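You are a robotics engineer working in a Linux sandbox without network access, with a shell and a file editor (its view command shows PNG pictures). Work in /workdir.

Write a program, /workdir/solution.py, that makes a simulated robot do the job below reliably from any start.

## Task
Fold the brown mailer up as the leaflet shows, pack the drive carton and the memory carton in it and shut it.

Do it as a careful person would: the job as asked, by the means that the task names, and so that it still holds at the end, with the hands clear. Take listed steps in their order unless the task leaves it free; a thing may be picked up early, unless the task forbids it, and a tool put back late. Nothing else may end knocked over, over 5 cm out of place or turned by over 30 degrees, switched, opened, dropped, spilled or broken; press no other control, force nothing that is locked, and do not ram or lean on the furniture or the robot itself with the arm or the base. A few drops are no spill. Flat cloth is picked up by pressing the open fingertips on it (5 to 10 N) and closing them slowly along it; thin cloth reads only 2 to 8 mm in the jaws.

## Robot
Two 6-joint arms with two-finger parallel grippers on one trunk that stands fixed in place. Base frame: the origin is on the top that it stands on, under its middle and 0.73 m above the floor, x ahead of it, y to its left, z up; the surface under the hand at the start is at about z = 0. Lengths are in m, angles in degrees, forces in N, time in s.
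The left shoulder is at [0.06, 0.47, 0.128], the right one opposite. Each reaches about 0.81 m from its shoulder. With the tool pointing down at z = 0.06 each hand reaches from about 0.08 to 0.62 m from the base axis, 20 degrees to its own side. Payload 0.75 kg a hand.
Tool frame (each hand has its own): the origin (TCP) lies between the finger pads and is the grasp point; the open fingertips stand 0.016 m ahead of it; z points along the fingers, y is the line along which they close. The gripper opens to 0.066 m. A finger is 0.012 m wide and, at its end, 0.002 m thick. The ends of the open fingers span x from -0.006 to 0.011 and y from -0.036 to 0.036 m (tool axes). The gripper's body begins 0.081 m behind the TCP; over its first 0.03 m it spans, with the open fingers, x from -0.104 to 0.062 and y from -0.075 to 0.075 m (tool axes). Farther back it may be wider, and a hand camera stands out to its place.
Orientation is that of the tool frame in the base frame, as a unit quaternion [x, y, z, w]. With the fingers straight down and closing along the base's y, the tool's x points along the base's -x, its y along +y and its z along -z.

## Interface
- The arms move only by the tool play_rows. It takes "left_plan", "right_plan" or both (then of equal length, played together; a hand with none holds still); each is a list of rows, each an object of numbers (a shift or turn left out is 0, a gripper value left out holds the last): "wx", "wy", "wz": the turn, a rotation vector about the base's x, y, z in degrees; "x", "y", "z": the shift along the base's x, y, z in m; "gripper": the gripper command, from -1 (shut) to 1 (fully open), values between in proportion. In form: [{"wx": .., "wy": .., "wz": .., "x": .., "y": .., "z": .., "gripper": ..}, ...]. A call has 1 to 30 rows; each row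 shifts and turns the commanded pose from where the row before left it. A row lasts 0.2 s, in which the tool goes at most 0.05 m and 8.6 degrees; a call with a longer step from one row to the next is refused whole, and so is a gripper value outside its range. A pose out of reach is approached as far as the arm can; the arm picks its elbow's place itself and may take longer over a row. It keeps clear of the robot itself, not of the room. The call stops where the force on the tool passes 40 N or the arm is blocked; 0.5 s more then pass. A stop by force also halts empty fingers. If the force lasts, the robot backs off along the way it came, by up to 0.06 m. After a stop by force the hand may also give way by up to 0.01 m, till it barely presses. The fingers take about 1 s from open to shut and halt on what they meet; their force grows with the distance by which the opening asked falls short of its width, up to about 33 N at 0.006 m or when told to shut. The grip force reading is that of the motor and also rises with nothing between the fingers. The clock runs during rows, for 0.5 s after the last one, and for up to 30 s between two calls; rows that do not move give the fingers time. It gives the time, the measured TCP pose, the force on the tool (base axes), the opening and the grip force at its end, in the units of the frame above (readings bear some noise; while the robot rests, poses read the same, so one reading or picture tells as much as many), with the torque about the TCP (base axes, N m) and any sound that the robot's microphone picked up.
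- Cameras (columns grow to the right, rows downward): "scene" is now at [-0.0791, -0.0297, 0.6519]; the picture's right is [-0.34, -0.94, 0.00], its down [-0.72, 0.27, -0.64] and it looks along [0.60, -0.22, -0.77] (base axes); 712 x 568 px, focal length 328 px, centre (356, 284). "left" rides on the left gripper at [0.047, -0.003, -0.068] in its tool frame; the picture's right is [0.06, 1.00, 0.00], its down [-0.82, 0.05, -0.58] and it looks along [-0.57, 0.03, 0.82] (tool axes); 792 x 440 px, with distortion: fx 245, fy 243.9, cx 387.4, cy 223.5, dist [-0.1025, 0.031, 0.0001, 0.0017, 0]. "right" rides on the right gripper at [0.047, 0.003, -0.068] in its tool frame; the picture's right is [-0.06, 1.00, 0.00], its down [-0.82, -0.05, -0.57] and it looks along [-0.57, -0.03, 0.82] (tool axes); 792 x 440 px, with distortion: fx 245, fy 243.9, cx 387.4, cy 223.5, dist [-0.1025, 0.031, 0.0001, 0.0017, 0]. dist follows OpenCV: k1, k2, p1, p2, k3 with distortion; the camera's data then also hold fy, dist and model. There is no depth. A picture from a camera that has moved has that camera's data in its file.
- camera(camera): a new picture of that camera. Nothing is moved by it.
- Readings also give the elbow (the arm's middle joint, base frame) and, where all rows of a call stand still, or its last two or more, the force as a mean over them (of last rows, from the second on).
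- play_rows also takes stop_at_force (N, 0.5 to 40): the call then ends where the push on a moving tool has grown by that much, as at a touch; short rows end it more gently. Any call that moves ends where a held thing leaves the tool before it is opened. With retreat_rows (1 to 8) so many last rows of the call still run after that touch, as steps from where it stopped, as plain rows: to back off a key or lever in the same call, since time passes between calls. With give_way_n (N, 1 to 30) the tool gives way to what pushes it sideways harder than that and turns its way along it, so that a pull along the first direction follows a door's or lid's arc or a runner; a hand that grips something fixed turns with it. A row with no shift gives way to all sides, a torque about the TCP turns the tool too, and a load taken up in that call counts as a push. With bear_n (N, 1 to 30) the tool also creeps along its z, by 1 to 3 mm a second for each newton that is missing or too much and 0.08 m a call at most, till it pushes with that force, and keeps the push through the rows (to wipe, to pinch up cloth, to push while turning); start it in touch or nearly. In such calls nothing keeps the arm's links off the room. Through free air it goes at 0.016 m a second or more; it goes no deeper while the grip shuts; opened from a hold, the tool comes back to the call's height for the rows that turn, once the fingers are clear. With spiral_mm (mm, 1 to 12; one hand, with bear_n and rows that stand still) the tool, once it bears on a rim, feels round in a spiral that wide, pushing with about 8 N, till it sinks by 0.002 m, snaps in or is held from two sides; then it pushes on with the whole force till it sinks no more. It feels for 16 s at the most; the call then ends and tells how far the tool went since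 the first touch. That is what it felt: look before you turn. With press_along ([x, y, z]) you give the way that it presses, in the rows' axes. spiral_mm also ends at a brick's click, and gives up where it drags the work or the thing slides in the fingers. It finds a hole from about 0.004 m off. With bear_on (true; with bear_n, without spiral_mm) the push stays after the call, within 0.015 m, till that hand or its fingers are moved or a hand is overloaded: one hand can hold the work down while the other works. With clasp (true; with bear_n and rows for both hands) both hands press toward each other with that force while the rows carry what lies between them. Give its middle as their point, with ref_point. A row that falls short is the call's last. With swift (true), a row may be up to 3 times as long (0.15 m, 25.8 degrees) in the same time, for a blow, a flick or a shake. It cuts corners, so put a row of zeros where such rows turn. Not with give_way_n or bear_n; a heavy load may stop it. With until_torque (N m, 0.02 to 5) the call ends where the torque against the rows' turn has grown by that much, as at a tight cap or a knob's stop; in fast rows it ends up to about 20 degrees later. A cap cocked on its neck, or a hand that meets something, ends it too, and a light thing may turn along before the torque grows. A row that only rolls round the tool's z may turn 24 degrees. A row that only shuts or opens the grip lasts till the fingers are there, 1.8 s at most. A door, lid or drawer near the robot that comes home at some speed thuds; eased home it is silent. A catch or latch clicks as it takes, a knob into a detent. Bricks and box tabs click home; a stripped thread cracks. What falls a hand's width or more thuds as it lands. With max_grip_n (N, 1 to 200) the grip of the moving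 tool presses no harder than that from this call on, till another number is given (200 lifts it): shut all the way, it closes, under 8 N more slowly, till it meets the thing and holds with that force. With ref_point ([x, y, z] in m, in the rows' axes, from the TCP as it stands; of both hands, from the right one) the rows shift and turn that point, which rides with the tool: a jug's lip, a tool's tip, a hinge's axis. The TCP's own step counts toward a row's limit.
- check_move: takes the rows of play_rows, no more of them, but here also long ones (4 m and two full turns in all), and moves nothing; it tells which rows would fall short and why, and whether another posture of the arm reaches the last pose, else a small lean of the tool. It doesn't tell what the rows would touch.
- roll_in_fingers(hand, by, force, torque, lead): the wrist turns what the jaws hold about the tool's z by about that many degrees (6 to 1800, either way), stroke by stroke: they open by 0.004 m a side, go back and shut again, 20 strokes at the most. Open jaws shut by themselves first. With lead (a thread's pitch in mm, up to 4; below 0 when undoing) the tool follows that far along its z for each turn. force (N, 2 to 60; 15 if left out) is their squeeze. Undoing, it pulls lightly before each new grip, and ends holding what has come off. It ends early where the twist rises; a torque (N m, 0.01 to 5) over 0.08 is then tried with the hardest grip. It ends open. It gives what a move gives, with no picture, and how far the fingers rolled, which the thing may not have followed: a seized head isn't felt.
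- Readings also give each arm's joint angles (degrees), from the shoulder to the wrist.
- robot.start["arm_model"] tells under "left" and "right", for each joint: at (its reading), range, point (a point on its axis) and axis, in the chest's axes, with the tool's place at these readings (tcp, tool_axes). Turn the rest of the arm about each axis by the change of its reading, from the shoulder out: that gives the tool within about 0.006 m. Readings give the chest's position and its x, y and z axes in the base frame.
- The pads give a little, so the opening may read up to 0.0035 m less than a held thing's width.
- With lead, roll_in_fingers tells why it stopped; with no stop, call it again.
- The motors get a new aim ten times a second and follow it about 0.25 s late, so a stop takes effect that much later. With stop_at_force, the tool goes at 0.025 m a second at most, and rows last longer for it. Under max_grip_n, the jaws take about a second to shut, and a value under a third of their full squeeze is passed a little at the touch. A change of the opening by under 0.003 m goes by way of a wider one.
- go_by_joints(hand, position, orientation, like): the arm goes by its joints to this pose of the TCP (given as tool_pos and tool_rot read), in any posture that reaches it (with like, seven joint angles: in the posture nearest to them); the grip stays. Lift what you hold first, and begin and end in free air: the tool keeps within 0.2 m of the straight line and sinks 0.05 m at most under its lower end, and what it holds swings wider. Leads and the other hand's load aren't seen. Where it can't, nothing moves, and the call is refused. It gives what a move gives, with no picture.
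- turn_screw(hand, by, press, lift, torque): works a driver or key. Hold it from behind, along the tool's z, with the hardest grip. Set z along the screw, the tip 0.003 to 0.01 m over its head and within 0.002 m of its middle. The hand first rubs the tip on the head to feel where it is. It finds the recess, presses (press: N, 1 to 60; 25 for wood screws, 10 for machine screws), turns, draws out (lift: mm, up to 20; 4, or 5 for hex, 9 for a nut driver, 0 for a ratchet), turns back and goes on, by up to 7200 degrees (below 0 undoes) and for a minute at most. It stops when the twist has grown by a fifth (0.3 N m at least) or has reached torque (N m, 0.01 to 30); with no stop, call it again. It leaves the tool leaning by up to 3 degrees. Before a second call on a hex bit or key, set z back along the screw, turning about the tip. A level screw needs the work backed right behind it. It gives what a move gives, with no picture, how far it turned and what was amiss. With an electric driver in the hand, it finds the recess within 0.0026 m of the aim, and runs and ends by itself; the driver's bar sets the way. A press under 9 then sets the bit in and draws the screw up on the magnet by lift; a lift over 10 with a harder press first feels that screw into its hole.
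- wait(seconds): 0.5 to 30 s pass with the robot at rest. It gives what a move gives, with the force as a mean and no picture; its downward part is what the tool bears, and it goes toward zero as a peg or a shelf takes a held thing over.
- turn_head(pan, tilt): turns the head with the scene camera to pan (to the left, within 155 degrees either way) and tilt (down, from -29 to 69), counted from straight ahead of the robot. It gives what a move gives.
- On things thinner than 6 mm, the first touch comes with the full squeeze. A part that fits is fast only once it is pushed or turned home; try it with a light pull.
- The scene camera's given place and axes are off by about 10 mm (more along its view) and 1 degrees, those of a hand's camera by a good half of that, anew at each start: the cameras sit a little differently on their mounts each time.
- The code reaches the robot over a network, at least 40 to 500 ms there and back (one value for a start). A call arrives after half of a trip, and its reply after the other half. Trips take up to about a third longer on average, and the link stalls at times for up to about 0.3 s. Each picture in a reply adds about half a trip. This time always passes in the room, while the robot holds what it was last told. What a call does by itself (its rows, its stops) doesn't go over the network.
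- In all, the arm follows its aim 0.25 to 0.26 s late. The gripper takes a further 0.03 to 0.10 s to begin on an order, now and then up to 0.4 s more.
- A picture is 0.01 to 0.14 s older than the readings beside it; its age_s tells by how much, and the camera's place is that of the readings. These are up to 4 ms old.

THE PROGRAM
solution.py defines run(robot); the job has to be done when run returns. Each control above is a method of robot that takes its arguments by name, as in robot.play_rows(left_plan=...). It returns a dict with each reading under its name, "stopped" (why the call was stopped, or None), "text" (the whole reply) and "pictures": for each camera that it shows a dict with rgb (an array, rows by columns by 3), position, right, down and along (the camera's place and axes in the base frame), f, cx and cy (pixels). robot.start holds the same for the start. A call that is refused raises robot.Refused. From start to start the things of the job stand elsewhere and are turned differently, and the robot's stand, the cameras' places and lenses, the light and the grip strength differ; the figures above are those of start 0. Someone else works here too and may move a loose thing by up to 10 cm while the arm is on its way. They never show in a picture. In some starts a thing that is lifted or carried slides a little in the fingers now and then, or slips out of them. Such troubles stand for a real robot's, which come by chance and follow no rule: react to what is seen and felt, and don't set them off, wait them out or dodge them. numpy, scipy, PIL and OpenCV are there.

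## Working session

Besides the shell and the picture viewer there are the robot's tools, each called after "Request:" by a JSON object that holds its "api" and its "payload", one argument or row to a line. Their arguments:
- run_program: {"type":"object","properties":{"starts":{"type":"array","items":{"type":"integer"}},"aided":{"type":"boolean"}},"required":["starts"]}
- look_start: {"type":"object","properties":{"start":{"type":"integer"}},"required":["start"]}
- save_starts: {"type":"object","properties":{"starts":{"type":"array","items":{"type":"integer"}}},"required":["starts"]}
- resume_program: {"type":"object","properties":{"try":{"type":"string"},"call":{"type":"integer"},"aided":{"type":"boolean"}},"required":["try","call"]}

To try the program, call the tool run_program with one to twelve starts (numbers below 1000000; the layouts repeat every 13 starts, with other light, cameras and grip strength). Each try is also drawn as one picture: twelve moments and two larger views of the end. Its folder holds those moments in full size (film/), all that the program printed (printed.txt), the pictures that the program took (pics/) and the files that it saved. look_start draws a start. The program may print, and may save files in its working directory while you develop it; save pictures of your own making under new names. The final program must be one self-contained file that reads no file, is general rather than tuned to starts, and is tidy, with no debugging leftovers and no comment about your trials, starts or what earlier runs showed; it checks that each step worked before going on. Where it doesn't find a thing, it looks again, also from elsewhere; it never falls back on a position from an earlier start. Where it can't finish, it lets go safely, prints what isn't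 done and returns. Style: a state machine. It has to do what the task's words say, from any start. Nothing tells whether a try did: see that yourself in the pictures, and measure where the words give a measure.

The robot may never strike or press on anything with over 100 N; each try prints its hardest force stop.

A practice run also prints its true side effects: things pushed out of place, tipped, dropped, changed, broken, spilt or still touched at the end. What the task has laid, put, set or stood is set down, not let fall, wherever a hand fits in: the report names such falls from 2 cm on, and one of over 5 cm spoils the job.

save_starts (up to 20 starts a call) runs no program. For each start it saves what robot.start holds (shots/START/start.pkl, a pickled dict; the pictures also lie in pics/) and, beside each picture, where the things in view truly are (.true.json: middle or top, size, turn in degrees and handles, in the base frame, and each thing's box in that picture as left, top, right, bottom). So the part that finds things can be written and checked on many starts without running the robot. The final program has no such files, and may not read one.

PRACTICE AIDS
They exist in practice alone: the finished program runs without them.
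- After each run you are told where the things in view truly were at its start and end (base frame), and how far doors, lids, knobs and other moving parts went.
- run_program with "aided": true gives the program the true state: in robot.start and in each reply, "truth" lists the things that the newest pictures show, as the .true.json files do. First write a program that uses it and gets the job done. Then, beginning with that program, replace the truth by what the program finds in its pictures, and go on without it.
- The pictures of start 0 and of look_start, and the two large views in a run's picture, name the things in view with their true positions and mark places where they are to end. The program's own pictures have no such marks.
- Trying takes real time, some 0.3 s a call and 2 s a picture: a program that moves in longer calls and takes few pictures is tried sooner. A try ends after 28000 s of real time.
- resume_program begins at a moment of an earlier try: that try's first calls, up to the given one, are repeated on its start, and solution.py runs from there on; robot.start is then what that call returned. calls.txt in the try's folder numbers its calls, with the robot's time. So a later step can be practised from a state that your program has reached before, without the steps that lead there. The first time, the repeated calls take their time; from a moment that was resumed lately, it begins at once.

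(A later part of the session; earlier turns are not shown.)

```bash
cd /workdir && cat src/core.py src/blank.py
```

```text
"""Folds a flat mailer into a box, packs two cartons in it and shuts it, with two arms."""
import re
from collections import Counter, namedtuple
from functools import lru_cache
from itertools import dropwhile, product

import cv2
import numpy as np
from scipy.fft import fft2, ifft2, next_fast_len
from scipy.ndimage import map_coordinates
from scipy.optimize import least_squares
from scipy.spatial.transform import Rotation

HANDS = ("left", "right")
X, Y, Z = np.eye(3)


class Failed(Exception):
    """A step did not do what it should."""


# ---------------------------------------------------------------- poses (4 x 4 matrices)

def spin(vector):
    """Rotation matrix of a rotation vector in radians."""
    return cv2.Rodrigues(np.asarray(vector, float))[0]


def spin_of(matrix):
    return Rotation.from_matrix(matrix).as_rotvec()


def pose(position=(0, 0, 0), rotation=np.eye(3)):
    result = np.eye(4)
    result[:3, :3], result[:3, 3] = rotation, position
    return result


def turn(axis, degrees, point=(0, 0, 0)):
    """Turn about an axis through a point."""
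    rotation = spin(np.radians(degrees) * np.asarray(axis, float))
    return pose(point - rotation @ point, rotation)


def apply(frame, points):
    return np.asarray(points, float) @ frame[:3, :3].T + frame[:3, 3]


def yaw_of(frame):
    return np.degrees(np.arctan2(frame[1, 0], frame[0, 0]))


def on_table(x, y, yaw):
    return pose((x, y, 0)) @ turn(Z, yaw)


def cos_sin(degrees):
    return np.cos(np.radians(degrees)), np.sin(np.radians(degrees))


def pointing(heading, dip, roll=0):
    """Hand turned to a heading and dipped below level; without roll its jaws close level."""
    level = np.array([[0, 0, 1], [0, 1, 0], [-1, 0, 0]])
    return (turn(Z, heading) @ turn(Y, dip) @ turn(X, roll))[:3, :3] @ level


def between(a, b, share, point):
    """Pose on the way from a to b, along which the given tool point runs straight."""
    rotation = spin(share * spin_of(b[:3, :3] @ a[:3, :3].T)) @ a[:3, :3]
    return pose(apply(a, point) * (1 - share) + apply(b, point) * share - rotation @ point, rotation)


# ---------------------------------------------------------------- arms

TIP = np.array([0.003, 0, 0.016])
OPEN = 0.066


def jaws(opening):
    """The gripper command for an opening."""
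    return float(np.clip(2 * opening / OPEN - 1, -1, 1))


class Arm:
    """Kinematics of one arm, with the errors of its readings and the lag of its soft joints."""
    JOINTS = [0, 1, 3, 4, 5, 6]
    FRICTION = np.radians([0.15, 0.8, 0.65, 0.25, 0.3, 0.15])

    def __init__(self, hand, start):
        model, self.hand = start["arm_model"][hand], hand
        chest = pose(start["chest position"], np.transpose(start["chest axes"]))
        axes = np.array(model["axis"], float)[self.JOINTS] @ chest[:3, :3].T
        self.axes = axes / np.linalg.norm(axes, axis=1)[:, None]
        self.points = apply(chest, np.array(model["point"])[self.JOINTS])
        self.zero = np.radians(model["at"])[self.JOINTS]
        self.range = np.radians(np.add(model["range"], [1, -1]))[self.JOINTS]
        self.rest = chest @ pose(model["tcp"], Rotation.from_matrix(np.transpose(model["tool_axes"])).as_matrix())
        self.offset = np.zeros(6)       # true joint angles less the read ones
        self.lag = np.zeros(6)          # read joint angles less the commanded ones, friction aside
        self.sense = np.zeros(6)        # the way each joint last turned
        self.read(start)
        self.command = self.reading
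        self.aim = self.joints

    def chain(self, joints):
        """Tool pose and Jacobian."""
        frame, axes, points = np.eye(4), [], []
        for axis, point, angle in zip(self.axes, self.points, joints - self.zero):
            axes.append(frame[:3, :3] @ axis)
            points.append(apply(frame, point))
            frame = frame @ turn(axis, np.degrees(angle), point)
        frame = frame @ self.rest
        return frame, np.c_[np.cross(axes, frame[:3, 3] - points), axes].T

    def solve(self, goal, joints):
        """Joint angles near the given ones that bring the tool to the goal."""
        for _ in range(30):
            frame, jacobian = self.chain(joints)
            error = np.r_[goal[:3, 3] - frame[:3, 3], spin_of(goal[:3, :3] @ frame[:3, :3].T)]
            if np.abs(error).max() < 2e-5:
                break
            step = np.linalg.solve(jacobian.T @ jacobian + 1e-5 * np.eye(6), jacobian.T @ error)
            joints = np.clip(joints + step / max(1, np.abs(step).max() / 0.4), *self.range.T)
        return joints

    def read(self, reply):
        hand = self.hand
        self.reading = pose(reply[hand + "_tool_pos"], Rotation.from_quat(reply[hand + "_tool_rot"]).as_matrix())
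        self.read_joints = self.solve(self.reading, np.radians(reply[hand + "_joint angles"])[self.JOINTS])
        self.opening = reply[hand + "_opening"]
        self.force = np.array(reply[hand + "_wrist_force"])

    @property
    def joints(self):
        return self.read_joints + self.offset

    @property
    def tool(self):
        return self.chain(self.joints)[0]

    @property
    def goal(self):
        return self.chain(self.aim)[0]

    def swing_to(self, goal):
        """The most that one of the big joints has to turn, in degrees: their drag reads as a force on the tool."""
        return np.degrees(np.abs(self.solve(goal, self.aim) - self.aim)[:3].max())

    def learn_lag(self):
        """Take the present shortfall of a free hand as the lag to be made up for."""
        commanded = self.solve(self.command, self.read_joints)
        self.lag = self.read_joints - commanded + self.FRICTION * self.sense
        self.aim = self.joints

    def row_to(self, goal, haste):
        """The next row of a plan: it leads the goal by the lag and the friction."""
        joints = self.solve(goal, self.aim)
        self.sense = np.clip(self.sense + np.clip((joints - self.aim) / np.radians(0.12), -haste, haste), -1, 1)
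        self.aim = joints
        command = self.chain(np.clip(joints - self.offset - self.lag + self.FRICTION * self.sense, *self.range.T))[0]
        shift = command[:3, 3] - self.command[:3, 3]
        twist = np.degrees(spin_of(command[:3, :3] @ self.command[:3, :3].T))
        shift /= max(1, np.linalg.norm(shift) / 0.049)
        twist /= max(1, np.linalg.norm(twist) / 8.5)
        self.command = pose(self.command[:3, 3] + shift, spin(np.radians(twist)) @ self.command[:3, :3])
        return dict(zip(("x", "y", "z", "wx", "wy", "wz"), map(float, np.r_[shift, twist])))


class Rig:
    """Both arms, moved in true coordinates."""

    def __init__(self, robot):
        self.robot = robot
        self.arms = {hand: Arm(hand, robot.start) for hand in HANDS}
        self.clicks = 0
        self.touching = set()

    def settle(self):
        """Commands each hand to where it is read, so that the commanded poses are known."""
        for hand, arm in self.arms.items():
            self.call("go_by_joints", hand=hand, position=arm.command[:3, 3].tolist(),
                      orientation=Rotation.from_matrix(arm.command[:3, :3]).as_quat().tolist(),
                      like=np.insert(np.degrees(arm.read_joints), 2, 0).tolist())

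    def call(self, name, **arguments):
        reply = getattr(self.robot, name)(**arguments)
        if "left_tool_pos" in reply:
            self.clicks += " ".join(re.findall(r"heard:.*", reply["text"])).count("click")
            for arm in self.arms.values():
                arm.read(reply)
        return reply

    def plan(self, paths, speed, grip, hold):
        """Rows that lead the hands through their poses in step, and the pose that each row is bound for."""
        last = {hand: self.arms[hand].goal for hand in paths}
        plans, bound = {hand: [] for hand in {*paths, *grip}}, []
        opening = {hand: self.arms[hand].opening for hand in grip}
        for index in range(max(map(len, paths.values()), default=0)):
            goals = {hand: path[min(index, len(path) - 1)] for hand, path in paths.items()}
            shift = max(np.linalg.norm(apply(goals[hand], TIP) - apply(last[hand], TIP)) for hand in paths)
            twist = max(np.linalg.norm(spin_of(goals[hand][:3, :3] @ last[hand][:3, :3].T)) for hand in paths)
            swing = max(self.arms[hand].swing_to(goals[hand]) for hand in paths)
            count = int(max(shift / (0.2 * speed), np.degrees(twist) / min(6.5, 2 + 40 * speed), swing / (2 + 12 * speed))) + 1
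            for step in range(1, count + 1):
                bound.append(index)
                for hand in paths:
                    goal = between(last[hand], goals[hand], step / count, TIP)
                    plans[hand].append(self.arms[hand].row_to(goal, haste=40 * speed))
                    if isinstance(grip.get(hand), list):
                        opening[hand] += (grip[hand][min(index, len(grip[hand]) - 1)] - opening[hand]) / (count + 1 - step)
                        plans[hand][-1]["gripper"] = jaws(opening[hand])
            last = goals
        bound += [bound[-1] if bound else 0] * max(hold, not bound)
        for hand, plan in plans.items():
            plan += [{"x": 0.0} for _ in range(len(bound) - len(plan))]
            if hand in grip and not isinstance(grip[hand], list):
                plan[0]["gripper"] = jaws(grip[hand])
        return plans, bound

    def move(self, paths, speed=0.15, grip=None, free=True, hold=0, again=14, **options):
        """Leads the hands through their lists of poses, and goes on after a stop, a few times. A hand that was
        held up goes on more slowly and a little higher; one that met something at its goal stays there."""
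        grip = grip or {}
        paths = {hand: list(path) if isinstance(path, list) else [path] for hand, path in paths.items()}
        for hand in paths:
            if free is True or hand in (free or ()):
                self.arms[hand].learn_lag()
        plans, bound = self.plan(paths, speed, grip, hold)
        for first in range(0, len(bound), 30):
            rows = {hand + "_plan": plan[first:first + 30] for hand, plan in plans.items()}
            reply = self.call("play_rows", **rows, **options)
            stopped = reply["stopped"] or "".join(re.findall(r".* hand out of reach.*", reply["text"]))
            if not stopped:
                continue
            waiting = {hand: [arm.goal] for hand, arm in self.arms.items() if hand not in paths}
            for arm in self.arms.values():
                arm.command, arm.aim = arm.reading, arm.joints
            row = re.search(r"row (\d+)", stopped)
            pressed = {hand for hand in HANDS if f"{hand} hand" in stopped and "held thing" not in stopped}
            again -= 5 if pressed else 1
            if again < 0 or not row:
                raise Failed("a hand does not get where it should: " + stopped.split(" (the readings")[0])
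            index = bound[min(first + int(row[1]), len(bound)) - 1]
            paths = {**waiting, **{hand: path[min(index, len(path) - 1):] for hand, path in paths.items()}}
            self.touching = {hand for hand in pressed if len(paths[hand]) == 1 and self.miss(hand, paths[hand][0]) < 0.016}
            for hand in pressed:
                paths[hand] = [self.arms[hand].goal] if hand in self.touching else [pose(0.003 * Z) @ goal for goal in paths[hand]]
            grip = {hand: value[min(index, len(value) - 1):] if isinstance(value, list) else value for hand, value in grip.items()}
            return self.move(paths, speed * (0.7 if pressed else 1), grip, False, hold, again, **options)

    def miss(self, hand, goal):
        return np.linalg.norm(apply(goal, TIP) - apply(self.arms[hand].tool, TIP))

    def place(self, paths, tolerance=0.0015, **options):
        """Moves free hands, then corrects them until they stand where they should or touch something."""
        self.touching = set()
        self.move(paths, **options)
        goals = {hand: path[-1] if isinstance(path, list) else path for hand, path in paths.items()}
        for _ in range(3):
            goals = {hand: goal for hand, goal in goals.items() if hand not in self.touching and self.miss(hand, goal) > tolerance}
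            if goals:
                self.move(goals)


# ---------------------------------------------------------------- the mailer
# Box frame: origin under the middle of the floor, x toward the front wall, y to the left.
# Its measures are in mm and degrees. A side is +1 (left) or -1 (right).

def panels():
    """Each panel of the flat blank: the panel it hangs on, its crease's axis and place, and its
    outline, which runs from one end of that crease round to the other."""
    def mirrored(half):
        return half + [(x, -y) for x, y in reversed(half)]

    table = {
        "floor": (None, X, (0, 0), mirrored([(-59, 98), (59, 98)])),
        "front": ("floor", -Y, (59, 0), mirrored([(59, 95), (122, 95)])),
        "back": ("floor", Y, (-59, 0), mirrored([(-59, 95), (-122, 95)])),
        "lid": ("back", Y, (-122, 0), mirrored([(-122, 86.8), (-236.3, 86.8)])),
        "flap": ("lid", Y, (-236.3, 0), mirrored([(-236.3, 82), (-276, 82), (-289, 77), (-294, 64)])),
    }
    ear = [(61, 95), (61, 149), (105, 149), (120, 124), (120, 95)]
    wing = [(-123, 86.8), (-132, 111), (-147, 127), (-168, 141), (-212, 141), (-230, 86.8)]
    for side in (1, -1):
        for name, parent, crease, outline in (
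                ("front ear", "front", 95, ear),
                ("back ear", "back", 95, [(-x, y) for x, y in ear]),
                ("wing", "lid", 86.8, wing),
                ("outer", "floor", 98, [(-59, 98), (-59, 161), (59, 161), (59, 98)]),
                ("top", ("outer", side), 161, [(-57, 161), (-57, 168), (57, 168), (57, 161)]),
                ("inner", ("top", side), 168, [(-56, 168), (-54, 231), (54, 231), (56, 168)])):
            table[name, side] = (parent, side * X, (0, side * crease), [(x, side * y) for x, y in outline])
    return table


PANELS = panels()
CREASES = [name for name in PANELS if name != "floor"]
HALF = 1.5      # half the card's thickness


def folded(name, angles):
    """Carries a panel from the flat blank to where the creases' angles put it."""
    parent, axis, crease, _ = PANELS[name]
    own = turn(axis, angles.get(name, 0), np.array([*crease, HALF]) / 1000)
    return own if parent is None else folded(parent, angles) @ own


def box_of(shape):
    """The box frame of a shape: a dict with the creases' angles, the place (x, y, yaw) that the floor
    would have if it lay on the table, and how it is tipped (tilt, roll, lift) about its back crease."""
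    crease = np.array([-59, 0, HALF]) / 1000
    return (on_table(shape["x"] / 1000, shape["y"] / 1000, shape["yaw"]) @ pose((0, 0, shape.get("lift", 0) / 1000))
            @ turn(X, shape.get("roll", 0), crease) @ turn(-Y, shape.get("tilt", 0), crease))


def frames_of(shape):
    """Where each panel of a shape is, in the base frame."""
    frames = {"floor": box_of(shape)}
    for name in CREASES:
        parent, axis, crease, _ = PANELS[name]
        frames[name] = frames[parent] @ turn(axis, shape.get(name, 0), np.array([*crease, HALF]) / 1000)
    return np.array(list(frames.values()))


def pieces():
    """The blank's cut edges and creases in short pieces: panel, middle, direction, way out of the panel."""
    rows = []
    for index, (name, (_, _, _, outline)) in enumerate(PANELS.items()):
        corners = np.array(outline, float)
        children = [PANELS[child][3] for child in CREASES if PANELS[child][0] == name]
        for number, (a, b) in enumerate(zip(corners, np.roll(corners, -1, axis=0))):
            length = np.linalg.norm(b - a)
            along = (b - a) / length
            out = np.array([along[1], -along[0]])
            out *= np.sign(out @ (a - corners.mean(0)))
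            own_crease = number == len(corners) - 1 and name != "floor"
            if length < 10 or any(abs((child[0] - a) @ out) + abs((child[-1] - a) @ out) < 1 for child in children):
                continue
            count = round(length / 11)
            rows += [(index, [*(a + (b - a) * (step + 0.5) / count), HALF], [*along, 0], [*out, 0], own_crease)
                     for step in range(count)]
    panel, middle, along, out, crease = map(np.array, zip(*rows))
    return panel, middle / 1000, along, out, crease


PIECE_PANEL, PIECE_MIDDLE, PIECE_ALONG, PIECE_OUT, PIECE_IS_CREASE = pieces()


def edges_seen(shape, eye):
    """The pieces that an eye sees of a shape, and where each shows on its panel."""
    frames = frames_of(shape)
    eyes = np.einsum("pji,pj->pi", frames[:, :3, :3], eye - frames[:, :3, 3])
    sight = eyes[PIECE_PANEL] - PIECE_MIDDLE
    on_face = PIECE_IS_CREASE | ((sight * PIECE_OUT).sum(1) < 0)
    spots = PIECE_MIDDLE + np.outer(on_face * np.sign(sight[:, 2]), Z) * HALF / 1000
    points = np.einsum("nij,nj->ni", frames[PIECE_PANEL, :3, :3], spots) + frames[PIECE_PANEL, :3, 3]
    seen = np.ones(len(points), bool)
    for index, (frame, local_eye, panel) in enumerate(zip(frames, eyes, PANELS.values())):
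        local = (points - frame[:3, 3]) @ frame[:3, :3]
        share = (HALF / 1000 - local[:, 2]) / (local_eye[2] - local[:, 2] + 1e-9)
        hit = (local + share[:, None] * (local_eye - local))[:, :2] * 1000
        corners = np.array(panel[3], float)
        sides = np.roll(corners, -1, axis=0) - corners
        inward = sides[:, 0] * (hit[:, None, 1] - corners[:, 1]) - sides[:, 1] * (hit[:, None, 0] - corners[:, 0])
        inside = (inward > 0).all(1) | (inward < 0).all(1)
        behind = (share * np.linalg.norm(local_eye - local, axis=1) > 0.003) & (share < 1)
        seen &= ~(inside & behind & (PIECE_PANEL != index))
    return np.flatnonzero(seen), spots[seen]
```

```bash
cd /workdir && cat src/see.py src/dev.py dev/x.sh dev/lk.py
```

```text
# ---------------------------------------------------------------- seeing

WAYS = 12      # so many directions of edges are told apart


@lru_cache(maxsize=None)
def edge_filters(size, width):
    """Spectra of filters, one for each direction: the real part answers to a line, the other to a step."""
    v, u = np.meshgrid(*(np.fft.fftfreq(count, width / count) for count in size), indexing="ij")
    filters = []
    for angle in np.arange(WAYS) * np.pi / WAYS:
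        along, across = u * np.cos(angle) + v * np.sin(angle), v * np.cos(angle) - u * np.sin(angle)
        bell = np.exp(-np.minimum(across ** 2 / 2 + along ** 2 / 12, 50))
        step, line = bell * np.sin(1.6 * across), bell * np.cos(1.6 * across)
        step -= 0.5 * bell * across * (step * across).sum() / (bell * across ** 2).sum()
        line -= bell * line.sum() / bell.sum()
        filters.append(fft2(np.complex64(line / np.abs(line).sum() + 1j * step / np.abs(step).sum())))
    return filters


def camera_of(picture):
    axes = np.c_[picture["right"], picture["down"], picture["along"]]
    return pose(picture["position"], Rotation.from_matrix(axes).as_matrix())


class View:
    """A picture, with maps of how well an edge of card in each direction would explain each pixel."""

    def __init__(self, picture):
        self.picture, self.rgb = picture, picture["rgb"]
        self.given = self.camera = camera_of(picture)
        logs = np.log(self.rgb.astype(np.float32) + 6)
        light, warmth = (logs[..., 0] + logs[..., 1]) / 2, logs[..., 0] - logs[..., 2]
        soft_light, soft_warmth = cv2.GaussianBlur(light, (0, 0), 1), cv2.GaussianBlur(warmth, (0, 0), 1)
        warm = soft_warmth > 0.55 * np.percentile(soft_warmth, 85)
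        dark = soft_light < np.median(light[warm]) - np.where(warm, 1.1, 0.55)
        hidden = cv2.dilate(cv2.morphologyEx(np.uint8(dark), cv2.MORPH_OPEN, np.ones((3, 3))), np.ones((9, 9))) > 0
        bare = cv2.dilate(np.uint8(warm), np.ones((3, 3))) == 0
        lit = warm & (soft_light > np.median(light[warm]) - 0.3)
        self.brown = ~lit & (soft_warmth > np.median(soft_warmth[lit]) + 0.08)      # the card's outer face
        width = 1.7 if "dist" in picture else 1.2
        size = tuple(next_fast_len(count) for count in light.shape)
        light, warmth = fft2(light, size), fft2(warmth, size)
        energy = np.array([np.sqrt(np.abs(ifft2(light * fine)) ** 2 + ifft2(warmth * coarse).imag ** 2)
                           for fine, coarse in zip(edge_filters(size, width), edge_filters(size, 1.7 * width))])
        energy = energy[:, :warm.shape[0], :warm.shape[1]]
        self.hidden = np.pad(hidden[5:-5, 5:-5], 5, constant_values=True)
        usual = np.median(energy[:, ::3, ::3][:, (warm & ~self.hidden)[::3, ::3]])
        self.energy = np.uint8(np.minimum(energy * (8 / usual * ~(self.hidden | bare)).astype(np.float32), 255))
        self.maps = {}

    def worth(self, blur):
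        """Log odds of an edge within so many pixels, in 64ths and from -2 on."""
        if blur not in self.maps:
            odds = np.uint8(128 + 64 * np.log(np.clip(np.arange(256) / (16 + 0.8 * blur), 0.6, 4)))
            layers = [cv2.LUT(cv2.dilate(layer, np.ones((blur // 2 * 2 + 1,) * 2)), odds) for layer in self.energy]
            self.maps[blur] = np.array([cv2.GaussianBlur(np.where(self.hidden, np.uint8(128), layer), (0, 0), 0.5 + 0.6 * blur)
                                        for layer in layers])
        return self.maps[blur]

    def project(self, points):
        """Pixels of points given in the camera's frame."""
        picture = self.picture
        depth = np.maximum(points[..., 2], 1e-3)
        x, y = points[..., 0] / depth, points[..., 1] / depth
        if "dist" in picture:
            k1, k2, p1, p2 = map(float, picture["dist"][:4])
            square = x * x + y * y
            radial = 1 + k1 * square + k2 * square ** 2
            x, y = (x * radial + 2 * p1 * x * y + p2 * (square + 2 * x * x),
                    y * radial + 2 * p2 * x * y + p1 * (square + 2 * y * y))
        return np.stack([picture["f"] * x + picture["cx"], picture.get("fy", picture["f"]) * y + picture["cy"]], -1)

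    def on_level(self, pixels, height):
        """Where on a level plane the pixels lie; far away for those above the horizon."""
        picture = self.picture
        lens = np.array([[picture["f"], 0, picture["cx"]], [0, picture.get("fy", picture["f"]), picture["cy"]], [0, 0, 1]])
        rays = cv2.undistortPoints(pixels[:, None], lens, np.array(picture.get("dist", np.zeros(5)), float))[:, 0]
        rays = np.c_[rays, np.ones(len(rays))] @ self.camera[:3, :3].T
        return self.camera[:2, 3] + rays[:, :2] * (height - self.camera[2, 3]) / np.minimum(rays[:, 2:], -1e-3)


class Sketch:
    """The edges that one view should show, and how they move with the unknowns."""

    def __init__(self, view, models, steps):
        """models: the shape and the camera's pose as they stand, then after a step in each unknown."""
        self.view = view
        shape, camera = models[0]
        seen, spots = edges_seen(shape, camera[:3, 3])

        def in_camera(frames, camera, spots):
            frames = (np.linalg.inv(camera) @ frames)[PIECE_PANEL[seen]]
            return np.einsum("nij,nj->ni", frames[:, :3, :3], spots) + frames[:, :3, 3]

        frames = frames_of(shape)
        points = in_camera(frames, camera, spots)
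        pixels = view.project(points)
        along = view.project(in_camera(frames, camera, spots + 0.005 * PIECE_ALONG[seen])) - pixels
        length = np.linalg.norm(along, axis=1)
        size = np.array(view.rgb.shape[1::-1])
        keep = (points[:, 2] > 0.03) & (length > 0.8) & (np.abs(pixels - size / 2) < size / 2 + 30).all(1)
        moved = [in_camera(frames if other is shape else frames_of(other), eye, spots) for other, eye in models[1:]]
        self.slopes = np.float32((np.reshape(moved, (len(moved), len(points), 3)) - points)[:, keep] / steps)
        self.points, self.panels = np.float32(points[keep]), PIECE_PANEL[seen][keep]
        along = along[keep] / length[keep, None]
        self.across = along[:, ::-1] * [-1, 1]
        self.ways = np.round(np.arctan2(along[:, 1], along[:, 0]) / np.pi * WAYS).astype(int) % WAYS
        beside, ahead = (np.abs(pixels[keep] @ way.T - (pixels[keep] * way).sum(1)) for way in (self.across, along))
        self.shares = 1 / np.float32((beside < 2.5) & (ahead < 1.1 * length[keep]) & (np.abs(along @ along.T) > 0.95)).sum(1)

    def pixels(self, changes):
        return self.view.project(self.points + np.tensordot(np.float32(changes), self.slopes, 1))

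    def worth(self, changes, blur):
        """How well each piece fits the picture after each of the changes; pieces that coincide share their worth."""
        maps = self.view.worth(blur)
        u, v = np.moveaxis(np.clip(self.pixels(changes) + 0.5, 0, np.float32(maps.shape[:0:-1]) - 1).astype(int), -1, 0)
        return (maps[self.ways, v, u] / np.float32(64) - 2) * self.shares

    def nearest_edges(self, reach):
        """For each piece the strongest edge within reach, in pixels across it, and a weight for it."""
        offsets = np.arange(-reach - 1, reach + 1.1)
        spots = self.view.project(self.points)[:, None] + offsets[:, None] * self.across[:, None]
        profile = np.zeros(spots.shape[:2])
        for way in set(self.ways):
            u, v = np.moveaxis(spots[self.ways == way], -1, 0)
            profile[self.ways == way] = map_coordinates(self.view.energy[way], [v, u], float, order=1) / 8
        low, peak, high = profile[:, :-2], profile[:, 1:-1], profile[:, 2:]
        is_peak = (peak >= low) & (peak >= high) & (np.minimum(low, high) > 0)
        best = np.arange(len(peak)), (is_peak * np.minimum(peak, 8) / (1 + (offsets[1:-1] / reach) ** 2)).argmax(1)
        low, peak, high = low[best], peak[best], high[best]
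        shift = offsets[1:-1][best[1]] + 0.5 * (low - high) / np.minimum(low - 2 * peak + high, -1e-6)
        return shift * is_peak[best], is_peak[best] * np.clip((peak - 1.5) / 3, 0, 1)


def sketches(views, model, values):
    """model(values) gives the shape and the camera's pose for each view; values count standard deviations."""
    step = 0.02
    models = [model(values)] + [model(values + step * unit) for unit in np.eye(len(values))]
    return [Sketch(view, [each[index] for each in models], step) for index, view in enumerate(views)]


def linearised(misfits, values):
    """The misfits at some values, and how they grow with each."""
    here = misfits(values)
    return here, np.transpose([misfits(values + 0.1 * unit) - here for unit in np.eye(len(values))]) / 0.1


def no_misfits(_):
    return np.zeros(0)


def search(views, model, values, blurs, width=1.0, misfits=no_misfits, count=1500):
    """Evolves a crowd of guesses toward the values that fit the pictures best."""
    random = np.random.default_rng(0)
    scatter = width * np.eye(len(values))
    for blur in blurs:
        drawn, origin = sketches(views, model, values), values
        here, growth = linearised(misfits, values)
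        for _ in range(3):
            crowd = values + random.standard_normal((count, len(values))) @ scatter
            worth = sum(sketch.worth(crowd - origin, blur).sum(1) for sketch in drawn) - (crowd ** 2).sum(1)
            worth -= ((here + (crowd - origin) @ growth.T) ** 2).sum(1)
            best = crowd[np.argsort(-worth)[:count // 40]]
            weights = np.log(len(best) + 1) - np.log(np.arange(len(best)) + 1)
            values = weights @ best / weights.sum()
            spread = np.cov((best - values).T).reshape(scatter.shape)
            scatter = np.linalg.cholesky(0.75 * spread + 0.25 * scatter.T @ scatter).T
    return values


def refine(views, model, values, reaches=(3, 2, 2), misfits=no_misfits):
    """Draws the model onto the nearest edges."""
    for reach in reaches:
        slopes, shifts, weights = [], [], []
        for sketch in sketches(views, model, values):
            shift, weight = sketch.nearest_edges(reach)
            moves = sketch.pixels(0.1 * np.eye(len(values))) - sketch.view.project(sketch.points)
            slopes.append((moves * sketch.across).sum(2).T / 0.1)
            shifts.append(shift)
            weights.append(weight)
        slopes, shifts, weights = map(np.concatenate, (slopes, shifts, weights))
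        here, growth = linearised(misfits, values)
        change = np.zeros(len(values))
        for _ in range(8):
            trust = 0.5 * weights / (1 + ((shifts - slopes @ change) / (0.4 * reach)) ** 2)
            normal = slopes.T @ (trust[:, None] * slopes) + growth.T @ growth + np.eye(len(values))
            change = np.linalg.solve(normal, slopes.T @ (trust * shifts) - growth.T @ here - values)
        values = values + change
    return values


def evidence(views, shape, blur=0):
    """The log odds that the views show a shape."""
    return sum(Sketch(view, [(shape, view.camera)], 1).worth(np.zeros(0), blur).sum() for view in views)


def agreement(views, shape):
    """About 1 where the views show the shape, and near 0 where they do not."""
    drawn = [Sketch(view, [(shape, view.camera)], 1) for view in views]
    count = sum(sketch.shares[sketch.worth(np.zeros(0), 0) != 0].sum() for sketch in drawn)
    return evidence(views, shape) / max(count, 35)


def brown_cover(view, shape, name):
    """How many more pixels within a panel's outline have the colour of the card's outer face than not."""
    corners = np.array([(x, y, HALF) for x, y in PANELS[name][3]]) / 1000
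    pixels = view.project(apply(np.linalg.inv(view.camera) @ box_of(shape) @ folded(name, shape), corners))
    within = cv2.fillPoly(np.zeros(view.brown.shape, np.uint8), [np.int32(pixels.round())], 1) > 0
    return view.brown[within].sum() - (~view.brown & ~view.hidden)[within].sum()


def fit_shape(views, shape, spread, doubts=no_misfits):
    """The shape near the given one that fits the views, and a score for it. Spread tells how far each
    measure may be off; doubts gives a shape's misfits with what else is known, in standard deviations."""
    def varied(values):
        return {**shape, **{name: shape.get(name, 0) + value * spread[name] for name, value in zip(spread, values)}}

    def model(values):
        other = varied(values)
        return [(other, view.camera) for view in views]

    def misfits(values):
        return doubts(varied(values))

    start = least_squares(lambda values: np.r_[values, misfits(values)], np.zeros(len(spread)), ftol=0.01).x
    fits = [refine(views, model, values, misfits=misfits)
            for values in (start, search(views, model, start, (7, 4, 3, 2), 1.3, misfits), search(views, model, start, (3, 2), 0.7, misfits))]
    scores = [evidence(views, varied(values)) - (np.r_[values, misfits(values)] ** 2).sum() for values in fits]
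    return varied(fits[np.argmax(scores)]), max(scores)


def hunt_shape(views, shape, reach, swing):
    """The likeliest places of a shape anywhere within reach (mm) and swing (degrees) of the given one."""
    steps = np.arange(-reach, reach + 1, 7.0)
    shifts = np.array([(x, y) for x in steps for y in steps])
    found = []
    for yaw in shape["yaw"] + np.arange(-swing, swing + 1, 3.0):
        turned = {**shape, "yaw": yaw}
        models = [turned, {**turned, "x": shape["x"] + 1}, {**turned, "y": shape["y"] + 1}]
        worth = sum(Sketch(view, [(each, view.camera) for each in models], 1).worth(shifts, 3).sum(1) for view in views)
        x, y = shifts[worth.argmax()]
        found.append((worth.max(), {**turned, "x": shape["x"] + x, "y": shape["y"] + y}))
    return [each for _, each in sorted(found, key=lambda pair: -pair[0])[:3]]


def carton_pixels(view, carton):
    """The pixels (u, v) of the largest patch in a carton's colour, with those of its white label."""
    hue, saturation, value = np.moveaxis(cv2.cvtColor(cv2.GaussianBlur(view.rgb, (0, 0), 0.7), cv2.COLOR_RGB2HSV), -1, 0)
    tinted = np.abs(hue.astype(int) - carton.hue) < 20
    colour = cv2.medianBlur(np.uint8(tinted & (saturation > 95) & (value > 25)), 3)
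    white = (saturation < 100) & (value > 0.8 * np.percentile(value, 85))
    _, patches = cv2.connectedComponents(cv2.morphologyEx(colour | white, cv2.MORPH_CLOSE, np.ones((5, 5))))
    v, u = np.nonzero(colour)
    near = np.linalg.norm(view.on_level(np.c_[u, v] + 0.0, 0) - [0.25, -0.1], axis=1) < 0.5 if len(u) else []
    counts = np.bincount(patches[v, u][near], minlength=1)
    v, u = np.nonzero((patches == counts.argmax()) & (counts.max() > 40))
    return np.c_[u, v] + 0.0


def find_carton(view, carton, level):
    """The frame of a carton's foot, x along it, from its outline; None if the view does not show it whole."""
    pixels, top, eye = carton_pixels(view, carton), level + carton.height / 1000, view.camera[:3, 3]
    if not len(pixels):
        return None
    points = view.on_level(pixels, top) * 1000
    ways = np.transpose(cos_sin(np.arange(0, 360, 7.5)))
< truncated lines 271-331 >
...me]
        tool = self.rig.arms[view.name].chain(view.joints + offsets[view.name])[0]
        return tool @ self.mounts[view.name] @ errors[view.name]

    def calibrate(self, views, blank):
        """Finds the errors of joints and cameras from views of the flat blank, and gives its place."""
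        def unpack(values):
            shape = {name: blank[name] + value * size for name, value, size in zip(("x", "y", "yaw"), values, (12, 12, 2))}
            offsets = {hand: np.radians(part * [1, 1, 1, 2, 2, 3.5]) for hand, part in zip(HANDS, values[3:15].reshape(2, 6))}
            errors = {name: nudge(part, size, size / 9) for name, part, size in zip(self.errors, values[15:].reshape(3, 6), (9, 5, 5))}
            return shape, offsets, errors

        def model(values):
            shape, offsets, errors = unpack(values)
            return [(shape, self.camera(view, offsets, errors)) for view in views]

        def fingertip_misses(values):
            errors = unpack(values)[2]
            return np.ravel([view.project(apply(np.linalg.inv(self.mounts[hand] @ errors[hand]), self.FINGERTIPS)) - pixels
                             for hand, (view, pixels) in fingertips.items()])

        def misses(values):
            apart = [np.linalg.inv(found) @ np.linalg.inv(box_of(shape)) @ camera for found, (shape, camera) in zip(alone, model(values))]
            return np.r_[np.ravel([np.r_[each[:3, 3] / 0.002, spin_of(each[:3, :3]) / 0.007] for each in apart]),
                         fingertip_misses(values), values / 2]

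        by_hand = {hand: [view for view in views if view.name == hand] for hand in HANDS}
        fingertips = {hand: (own[0], fingertip_corners(own)) for hand, own in by_hand.items()}
        alone = [np.linalg.inv(box_of(blank)) @ self.register(view, blank) for view in views]
        values = least_squares(misses, np.zeros(33), loss="cauchy", f_scale=2, ftol=1e-3).x
        values = refine(views, model, values, (5, 3, 2, 2), lambda values: 2.5 * fingertip_misses(values))
        shape, offsets, self.errors = unpack(values)
        for hand, arm in self.rig.arms.items():
            arm.offset = offsets[hand]
            arm.aim = arm.joints
        for view in views:
            view.camera = self.camera(view, offsets, self.errors)
        return shape

    @staticmethod
    def register(view, shape):
        """Where the camera must be for one view to show the shape."""
        blurs, degrees = ((20, 12, 7, 4), 2.5) if view.name in HANDS else ((5, 3), 0.7)

        def model(values):
            return [(shape, view.camera @ nudge(values, 9, degrees))]

        values = refine([view], model, search([view], model, np.zeros(6), blurs))
        view.maps.clear()
        return model(values)[0][1]


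# ---------------------------------------------------------------- DEV ONLY
import pickle, os, sys, glob, time, inspect, copy
np.set_printoptions(precision=1, suppress=True, linewidth=200)
LOG = open('log.txt', 'w'); DRY = 'dry' in os.getcwd(); VERBOSE = set(); FINE = {}; CAMS = []
def log(*a): LOG.write(" ".join(map(str, a)) + "\n"); LOG.flush()
NAMES = {'front wall': 'front', 'back wall': 'back', 'lid': 'lid', 'tuck flap': 'flap'}
for w, sd in (('left', -1), ('right', 1)):
    for a, b in (('inner wall', 'inner'), ('wall top', 'top'), ('outer wall', 'outer'), ('front ear', 'front ear'), ('back ear', 'back ear'), ('lid wing', 'wing')): NAMES[w + ' ' + a] = (b, sd)
def short(k): return {'front': 'F', 'back': 'B', 'lid': 'Lid', 'flap': 'Flap'}.get(k, k) if isinstance(k, str) else 'rl'[k[1] > 0] + '.' + {'inner': 'in', 'outer': 'S', 'front ear': 'fe', 'back ear': 'be', 'wing': 'w'}.get(k[0], k[0])
def true_shape(truth):
    d = {t['name']: t for t in truth}; s = {NAMES[n[13:]]: t['now'] for n, t in d.items() if n[13:] in NAMES}
    if 'brown mailer' in d:
        m = d['brown mailer']; yaw = m['yaw'] - 90; ax = [t['axis'] for n, t in d.items() if n[13:] in ('front wall', 'back wall', 'lid', 'tuck flap')]; s['roll'] = 0
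        if ax: a = np.array(ax[0]) * np.sign(ax[0][1]); yaw = np.degrees(np.arctan2(-a[0], a[1])); s['roll'] = np.degrees(np.arcsin(a[2]))
        s.update(x=0, y=0, lift=0, yaw=yaw, tilt=m['tilt']); o = (np.array(m['centre']) - apply(box_of(s), (0, 0, .0015))) * 1e3; s.update(x=o[0], y=o[1], lift=o[2])
    return s
def where():
    f = [x for x in inspect.stack(0) if x.frame.f_locals.get('self').__class__.__name__ == 'DevJob' and x.lineno < DEV_LINE and x.function not in ('look', 'approach', 'carry', 'stroke', 'lean', 'tip', 'park', 'step', 'run')]
    return '%s+%d' % (f[0].function, f[0].lineno - f[0].frame.f_code.co_firstlineno) if f else '?'
DEV_LINE = inspect.currentframe().f_lineno
class DevRig(Rig):
    n = 0; grips = {}; truth = []; depth = 0; job = None; clock = 0
    def call(self, name, **a):
        w = where() if name == 'play_rows' and FINE and not DRY else ''
        for key, (size, cams) in FINE.items():
            if w and re.fullmatch(key, w):
                plans = {k: v for k, v in a.items() if k.endswith('_plan')}; n = len(next(iter(plans.values())))
                for i in range(0, n, size):
                    r = self.call1(name, **{**a, **{k: v[i:i + size] for k, v in plans.items()}}); inv = np.linalg.inv(self.job.box); I = lambda v: str(np.round(v).astype(int))
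                    out = [h[0].upper() + I(apply(inv @ m.tool, TIP) * 1e3) + 'F' + I(m.force @ self.job.box[:3, :3]) + 'o%.0f' % (m.opening * 1e3) for h, m in self.arms.items() if h + '_plan' in plans or h == self.job.holder]
                    for c in cams: self.call1('camera', camera=HAND[self.job.side] if c == 'w' else 'scene')
                    T = true_shape(self.truth); log(self.n, '  fine', w, i + size, *out, brief(T), *['%s=%.0f' % (short(k), T[k]) for k in CREASES if k in T and abs(T[k] - self.job.told.get(k, 0)) > 1.2]); self.job.told.update({k: v for k, v in T.items() if abs(v - self.job.told.get(k, 0)) > 1.2})
                    if r['stopped']: r['stopped'] = re.sub(r'row (\d+)', lambda m: 'row %d' % (int(m[1]) + i), r['stopped']); break
                return r
        return self.call1(name, **a)
    def call1(self, name, **a):
        r = Rig.call(self, name, **a); self.n += 1; self.clock = r.get('clock', self.clock); self.grips = {h: r.get(h + '_grasp_force', self.grips.get(h, 0)) for h in HANDS}
        if name == 'camera' and r.get('truth'): self.truth = r['truth'] if a['camera'] == 'scene' else self.truth + r['truth']
        if name == 'camera' and r.get('truth') and self.job.state not in ('survey',) and 'left wall' not in self.job.to_do:
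            T = true_shape(r['truth'])
            for t in r['truth']:
                if 'carton' in t['name'] and 'x' in T:
                    p = np.r_[apply(np.linalg.inv(box_of(T)), t['centre']) * 1e3, (t['yaw'] - T['yaw'] + 90) % 180 - 90, t['tilt']]
                    if abs(p[1]) < 90 and np.abs(p - self.job.told.get(t['name'], 0)).max() > 1.4: self.job.told[t['name']] = p; log(self.n, '   carton', t['name'][:3], p.round().astype(int))
        s = [l for l in r['text'].split('\n') if 'heard' in l or 'reach' in l or 'backed' in l]
        if r['stopped'] or s: log(self.n, '!!', where(), re.sub(r'\(the readings[^)]*\)|; the commanded pose is now the measured one', '', r['stopped'] or '')[:230], [l[:70] for l in s], *([np.array(r[h + '_wrist_force']) for h in HANDS] if r['stopped'] else []))
        return r
    def move(self, paths, *a, **k):
        self.depth += 1
        try: r = Rig.move(self, paths, *a, **k)
        finally: self.depth -= 1
        if not self.depth: self.report({*paths, *(k.get('grip') or {})})
        return r
    def place(self, paths, *a, **k):
        self.depth += 1
        try: Rig.place(self, paths, *a, **k)
        finally: self.depth -= 1; self.report(paths)
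    def report(self, hands):
        inv = np.linalg.inv(self.job.box); out = []
        for h in sorted({*hands, *([self.job.holder] if self.job.holder and self.job.state in VERBOSE else [])}):
            a = self.arms[h]; p = apply(inv @ a.tool, TIP) * 1e3; g = apply(inv @ a.goal, TIP) * 1e3; I = lambda v: str(np.round(v).astype(int))
            out += [h[0].upper() + I(p), 'e' + I(p - g), *(['r' + I(np.degrees(spin_of(a.tool[:3, :3] @ a.goal[:3, :3].T)) @ self.job.box[:3, :3])] if h == self.job.holder else []), 'F' + I(a.force @ self.job.box[:3, :3]), 'o%.1f' % (a.opening * 1e3) + ('/%.0f' % self.grips.get(h, 0) if .001 < a.opening < .012 else '')] + ([I(np.degrees(a.joints))] if DRY else [])
        log(self.n, 'mv', where(), *out)
        if self.job.state in VERBOSE and not DRY:
            self.call('camera', camera='scene')
            for h in CAMS: self.call('camera', camera=h)
            T = true_shape(self.truth); log(self.n, '   true', brief(T), *['%s=%.0f' % (short(k), T[k]) for k in CREASES if k in T and abs(T[k] - self.job.told.get(k, 0)) > 1.5]); self.job.told.update(T)
def brief(s): return '(%.0f %.0f y%.1f t%.0f l%.0f r%.0f)' % tuple(s.get(k, 0) for k in ('x', 'y', 'yaw', 'tilt', 'lift', 'roll'))
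_Rig = Rig
class DevJob(Job):
    state = ''; gauge = np.eye(4)
    def __init__(self, robot):
        Job.__init__(self, robot); self.rig.__class__ = DevRig; self.rig.job = self; self.told = {}
    def step(self, state):
        self.state = state; log(self.rig.n, '==', state, 'clock %.0f' % self.rig.clock); self.save(); nxt = Job.step(self, state)
        if state == 'survey' and not DRY:
            T = true_shape(self.rig.truth); log('cal', *[np.degrees(a.offset) for a in self.arms.values()], brief(self.shape), brief(T))
            if 'x' in T: self.gauge = self.box @ np.linalg.inv(box_of({**T, 'lift': 0, 'tilt': 0, 'roll': 0}))
        if nxt in getattr(self, 'until', ()): self.state = nxt; self.save(); log(self.rig.n, '== until', nxt); return 'done'
        return nxt
    def look(self, spread, expect=None, hands=(), scan=None, **k):
        if DRY:
            self.shape.update(expect or {}); self.fit = 1; self.views = [0, 0]
            for n in scan or {}:
                if n == EAR and n not in (expect or {}): self.shape[n] = 23
            return 0
        guess = {**self.shape, **(expect or {})}
        seen = []; view = Eyes.view.__get__(self.eyes); self.eyes.view = lambda n: (seen.append(view(n)), seen[-1])[1]
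        try: return Job.look(self, spread, expect, hands, scan, **k)
        finally:
            del self.eyes.view; T = true_shape(self.rig.truth); S = self.shape; out = []
            if 'x' in T: e = np.linalg.inv(self.gauge @ box_of(T)) @ self.box; out = ['err', (apply(e, (0, 0, .03)) * 1e3 - [0, 0, 30]).round().astype(int), np.degrees(spin_of(e[:3, :3])).round().astype(int)]
            log(self.rig.n, 'look', where(), 'fit %.2f' % self.fit, brief(S), *out, *['%s=%s/%.0f' % (short(k), '%.0f' % T[k] if k in T else '?', S.get(k, 0)) for k in CREASES if k in (scan or {}) or k in T and (abs(T[k] - self.told.get(k, 0)) > 2.5 or k in spread and abs(T[k] - S.get(k, 0)) > 4)])
            self.told.update(T); pickle.dump(dict(holder=self.holder and (self.held_panel, self.grasp, self.arms[self.holder].tool), cameras=[v.camera for v in seen], guess=guess, spread=spread, scan=scan, hands=hands, shape=S, true=T, gauge=self.gauge, errors=self.eyes.errors, mounts=self.eyes.mounts, offsets={h: a.offset for h, a in self.arms.items()}, joints={h: a.read_joints for h, a in self.arms.items()}, where=where()), open('look_%03d.pkl' % self.rig.n, 'wb'))
    def save(self):
        d = lambda o, *no: {k: v for k, v in o.__dict__.items() if k not in no}
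        pickle.dump((d(self, 'rig', 'arms', 'eyes', 'until', 'views'), d(self.rig, 'robot', 'arms', 'job'), {h: d(a) for h, a in self.arms.items()}, d(self.eyes, 'rig')), open('ck_%s.pkl' % self.rig.n, 'wb'))
    @classmethod
    def load(cls, robot, run, tag):
        def make(c, d): o = c.__new__(c); o.__dict__.update(d); return o
        j, r, arms, e = pickle.load(open(glob.glob('/workdir/runs/%s/ck_%s.pkl' % (run, tag))[0], 'rb'))
        self = make(cls, j); self.rig = make(DevRig, r); self.rig.robot = robot; self.rig.job = self; self.arms = self.rig.arms = {h: make(Arm, a) for h, a in arms.items()}; self.eyes = make(Eyes, e); self.eyes.rig = self.rig
        return self
def go(robot, run=None, tag=None, until=(), verbose=(), fine={}, cams=()):
    FINE.update(fine); CAMS.extend(cams)
    if not DRY and robot.start.get('clock', 0) > 0:
        def off(f):
            j, r, arms, e = pickle.load(open(f, 'rb'))
            return abs(r.get('clock', 0) - robot.start['clock']) / 3 + sum(np.linalg.norm(arms[h]['reading'][:3, 3] - robot.start[h + '_tool_pos']) for h in HANDS) * 1e3
        f = min(sorted(glob.glob('/workdir/runs/%s*/ck_*.pkl' % (run or '')), reverse=True), key=off); run, tag = f.split('/')[-2], f.split('_')[-1][:-4]; log('resumed', run, tag, 'off %.1f' % off(f))
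    VERBOSE.update(verbose); job = DevJob.load(robot, run, tag) if run else DevJob(robot); job.until = until
    try: job.run(job.state or 'survey')
    finally: log(job.rig.n, '== end clock %.0f' % job.rig.clock)
    return job
_print = print
def print(*a): log('PRINT', *a); _print(*a)
#!/bin/bash
# x.sh "args of go()"
cd /workdir; cat src/core.py src/blank.py src/see.py src/job.py src/dev.py > solution.py; printf '\n\ndef run(robot):\n    go(robot, %s)\n' "$1" >> solution.py; python3 -m py_compile solution.py
"""replays a look offline: lk.py run_dir call"""
import sys; sys.path.insert(0,'/workdir/dev')
from vt import *
def get(run,n):
    d=pickle.load(open(sorted(glob.glob('/workdir/runs/%s*/look_%03d.pkl'%(run,n)))[0],'rb')); R=sorted(glob.glob('/workdir/runs/%s*'%run))[0]
    cams=[int(l.split()[0]) for l in open(R+'/calls.txt') if 'camera' in l]; fs=sorted(f for f in glob.glob(R+'/pics/*.png') if '/000_' not in f)
    if 'cameras' in d: fs=fs[len(fs)-len(cams):] if len(fs)>len(cams) else fs
    k=len(d.get('cameras',[])) or 1+len(d['hands']); ck=sorted(glob.glob(R+'/ck_*.pkl'),key=lambda f:int(f.split('_')[-1][:-4])); n0=int(ck[0].split('_')[-1][:-4]); cams=[c for c in cams if c>n0]
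    i=cams.index(n); fs=fs[len(fs)-len(cams):]; views=[S.View(load(f)) for f in fs[i-k+1:i+1]]
    for j,v in enumerate(views):
        if 'cameras' in d: v.camera=d['cameras'][j]
        elif j==0: v.camera=v.given@d['errors']['scene']
        else:
            h=d['hands'][j-1]; a=S.Arm.__new__(S.Arm); a.__dict__.update(pickle.load(open(ck[-1],'rb'))[2][h]); v.camera=a.chain(d['joints'][h]+a.offset)[0]@d['mounts'][h]@d['errors'][h]
    return d,views
if __name__=='__main__':
    d,views=get(sys.argv[1],int(sys.argv[2])); T={**d['shape'],**{k:v for k,v in d['true'].items() if k in S.CREASES}}
    print(d['where'],'fit',S.agreement(views,d['shape']),'true',S.agreement(views,T))
    for name,angles in (d['scan'] or {}).items():
        for v in views: print(name,[(a,int(S.evidence([v],{**d["shape"],name:a},2))) for a in angles])
    mont([draw(v,s,1.2) for s in (d['shape'],T) for v in views],len(views))
```

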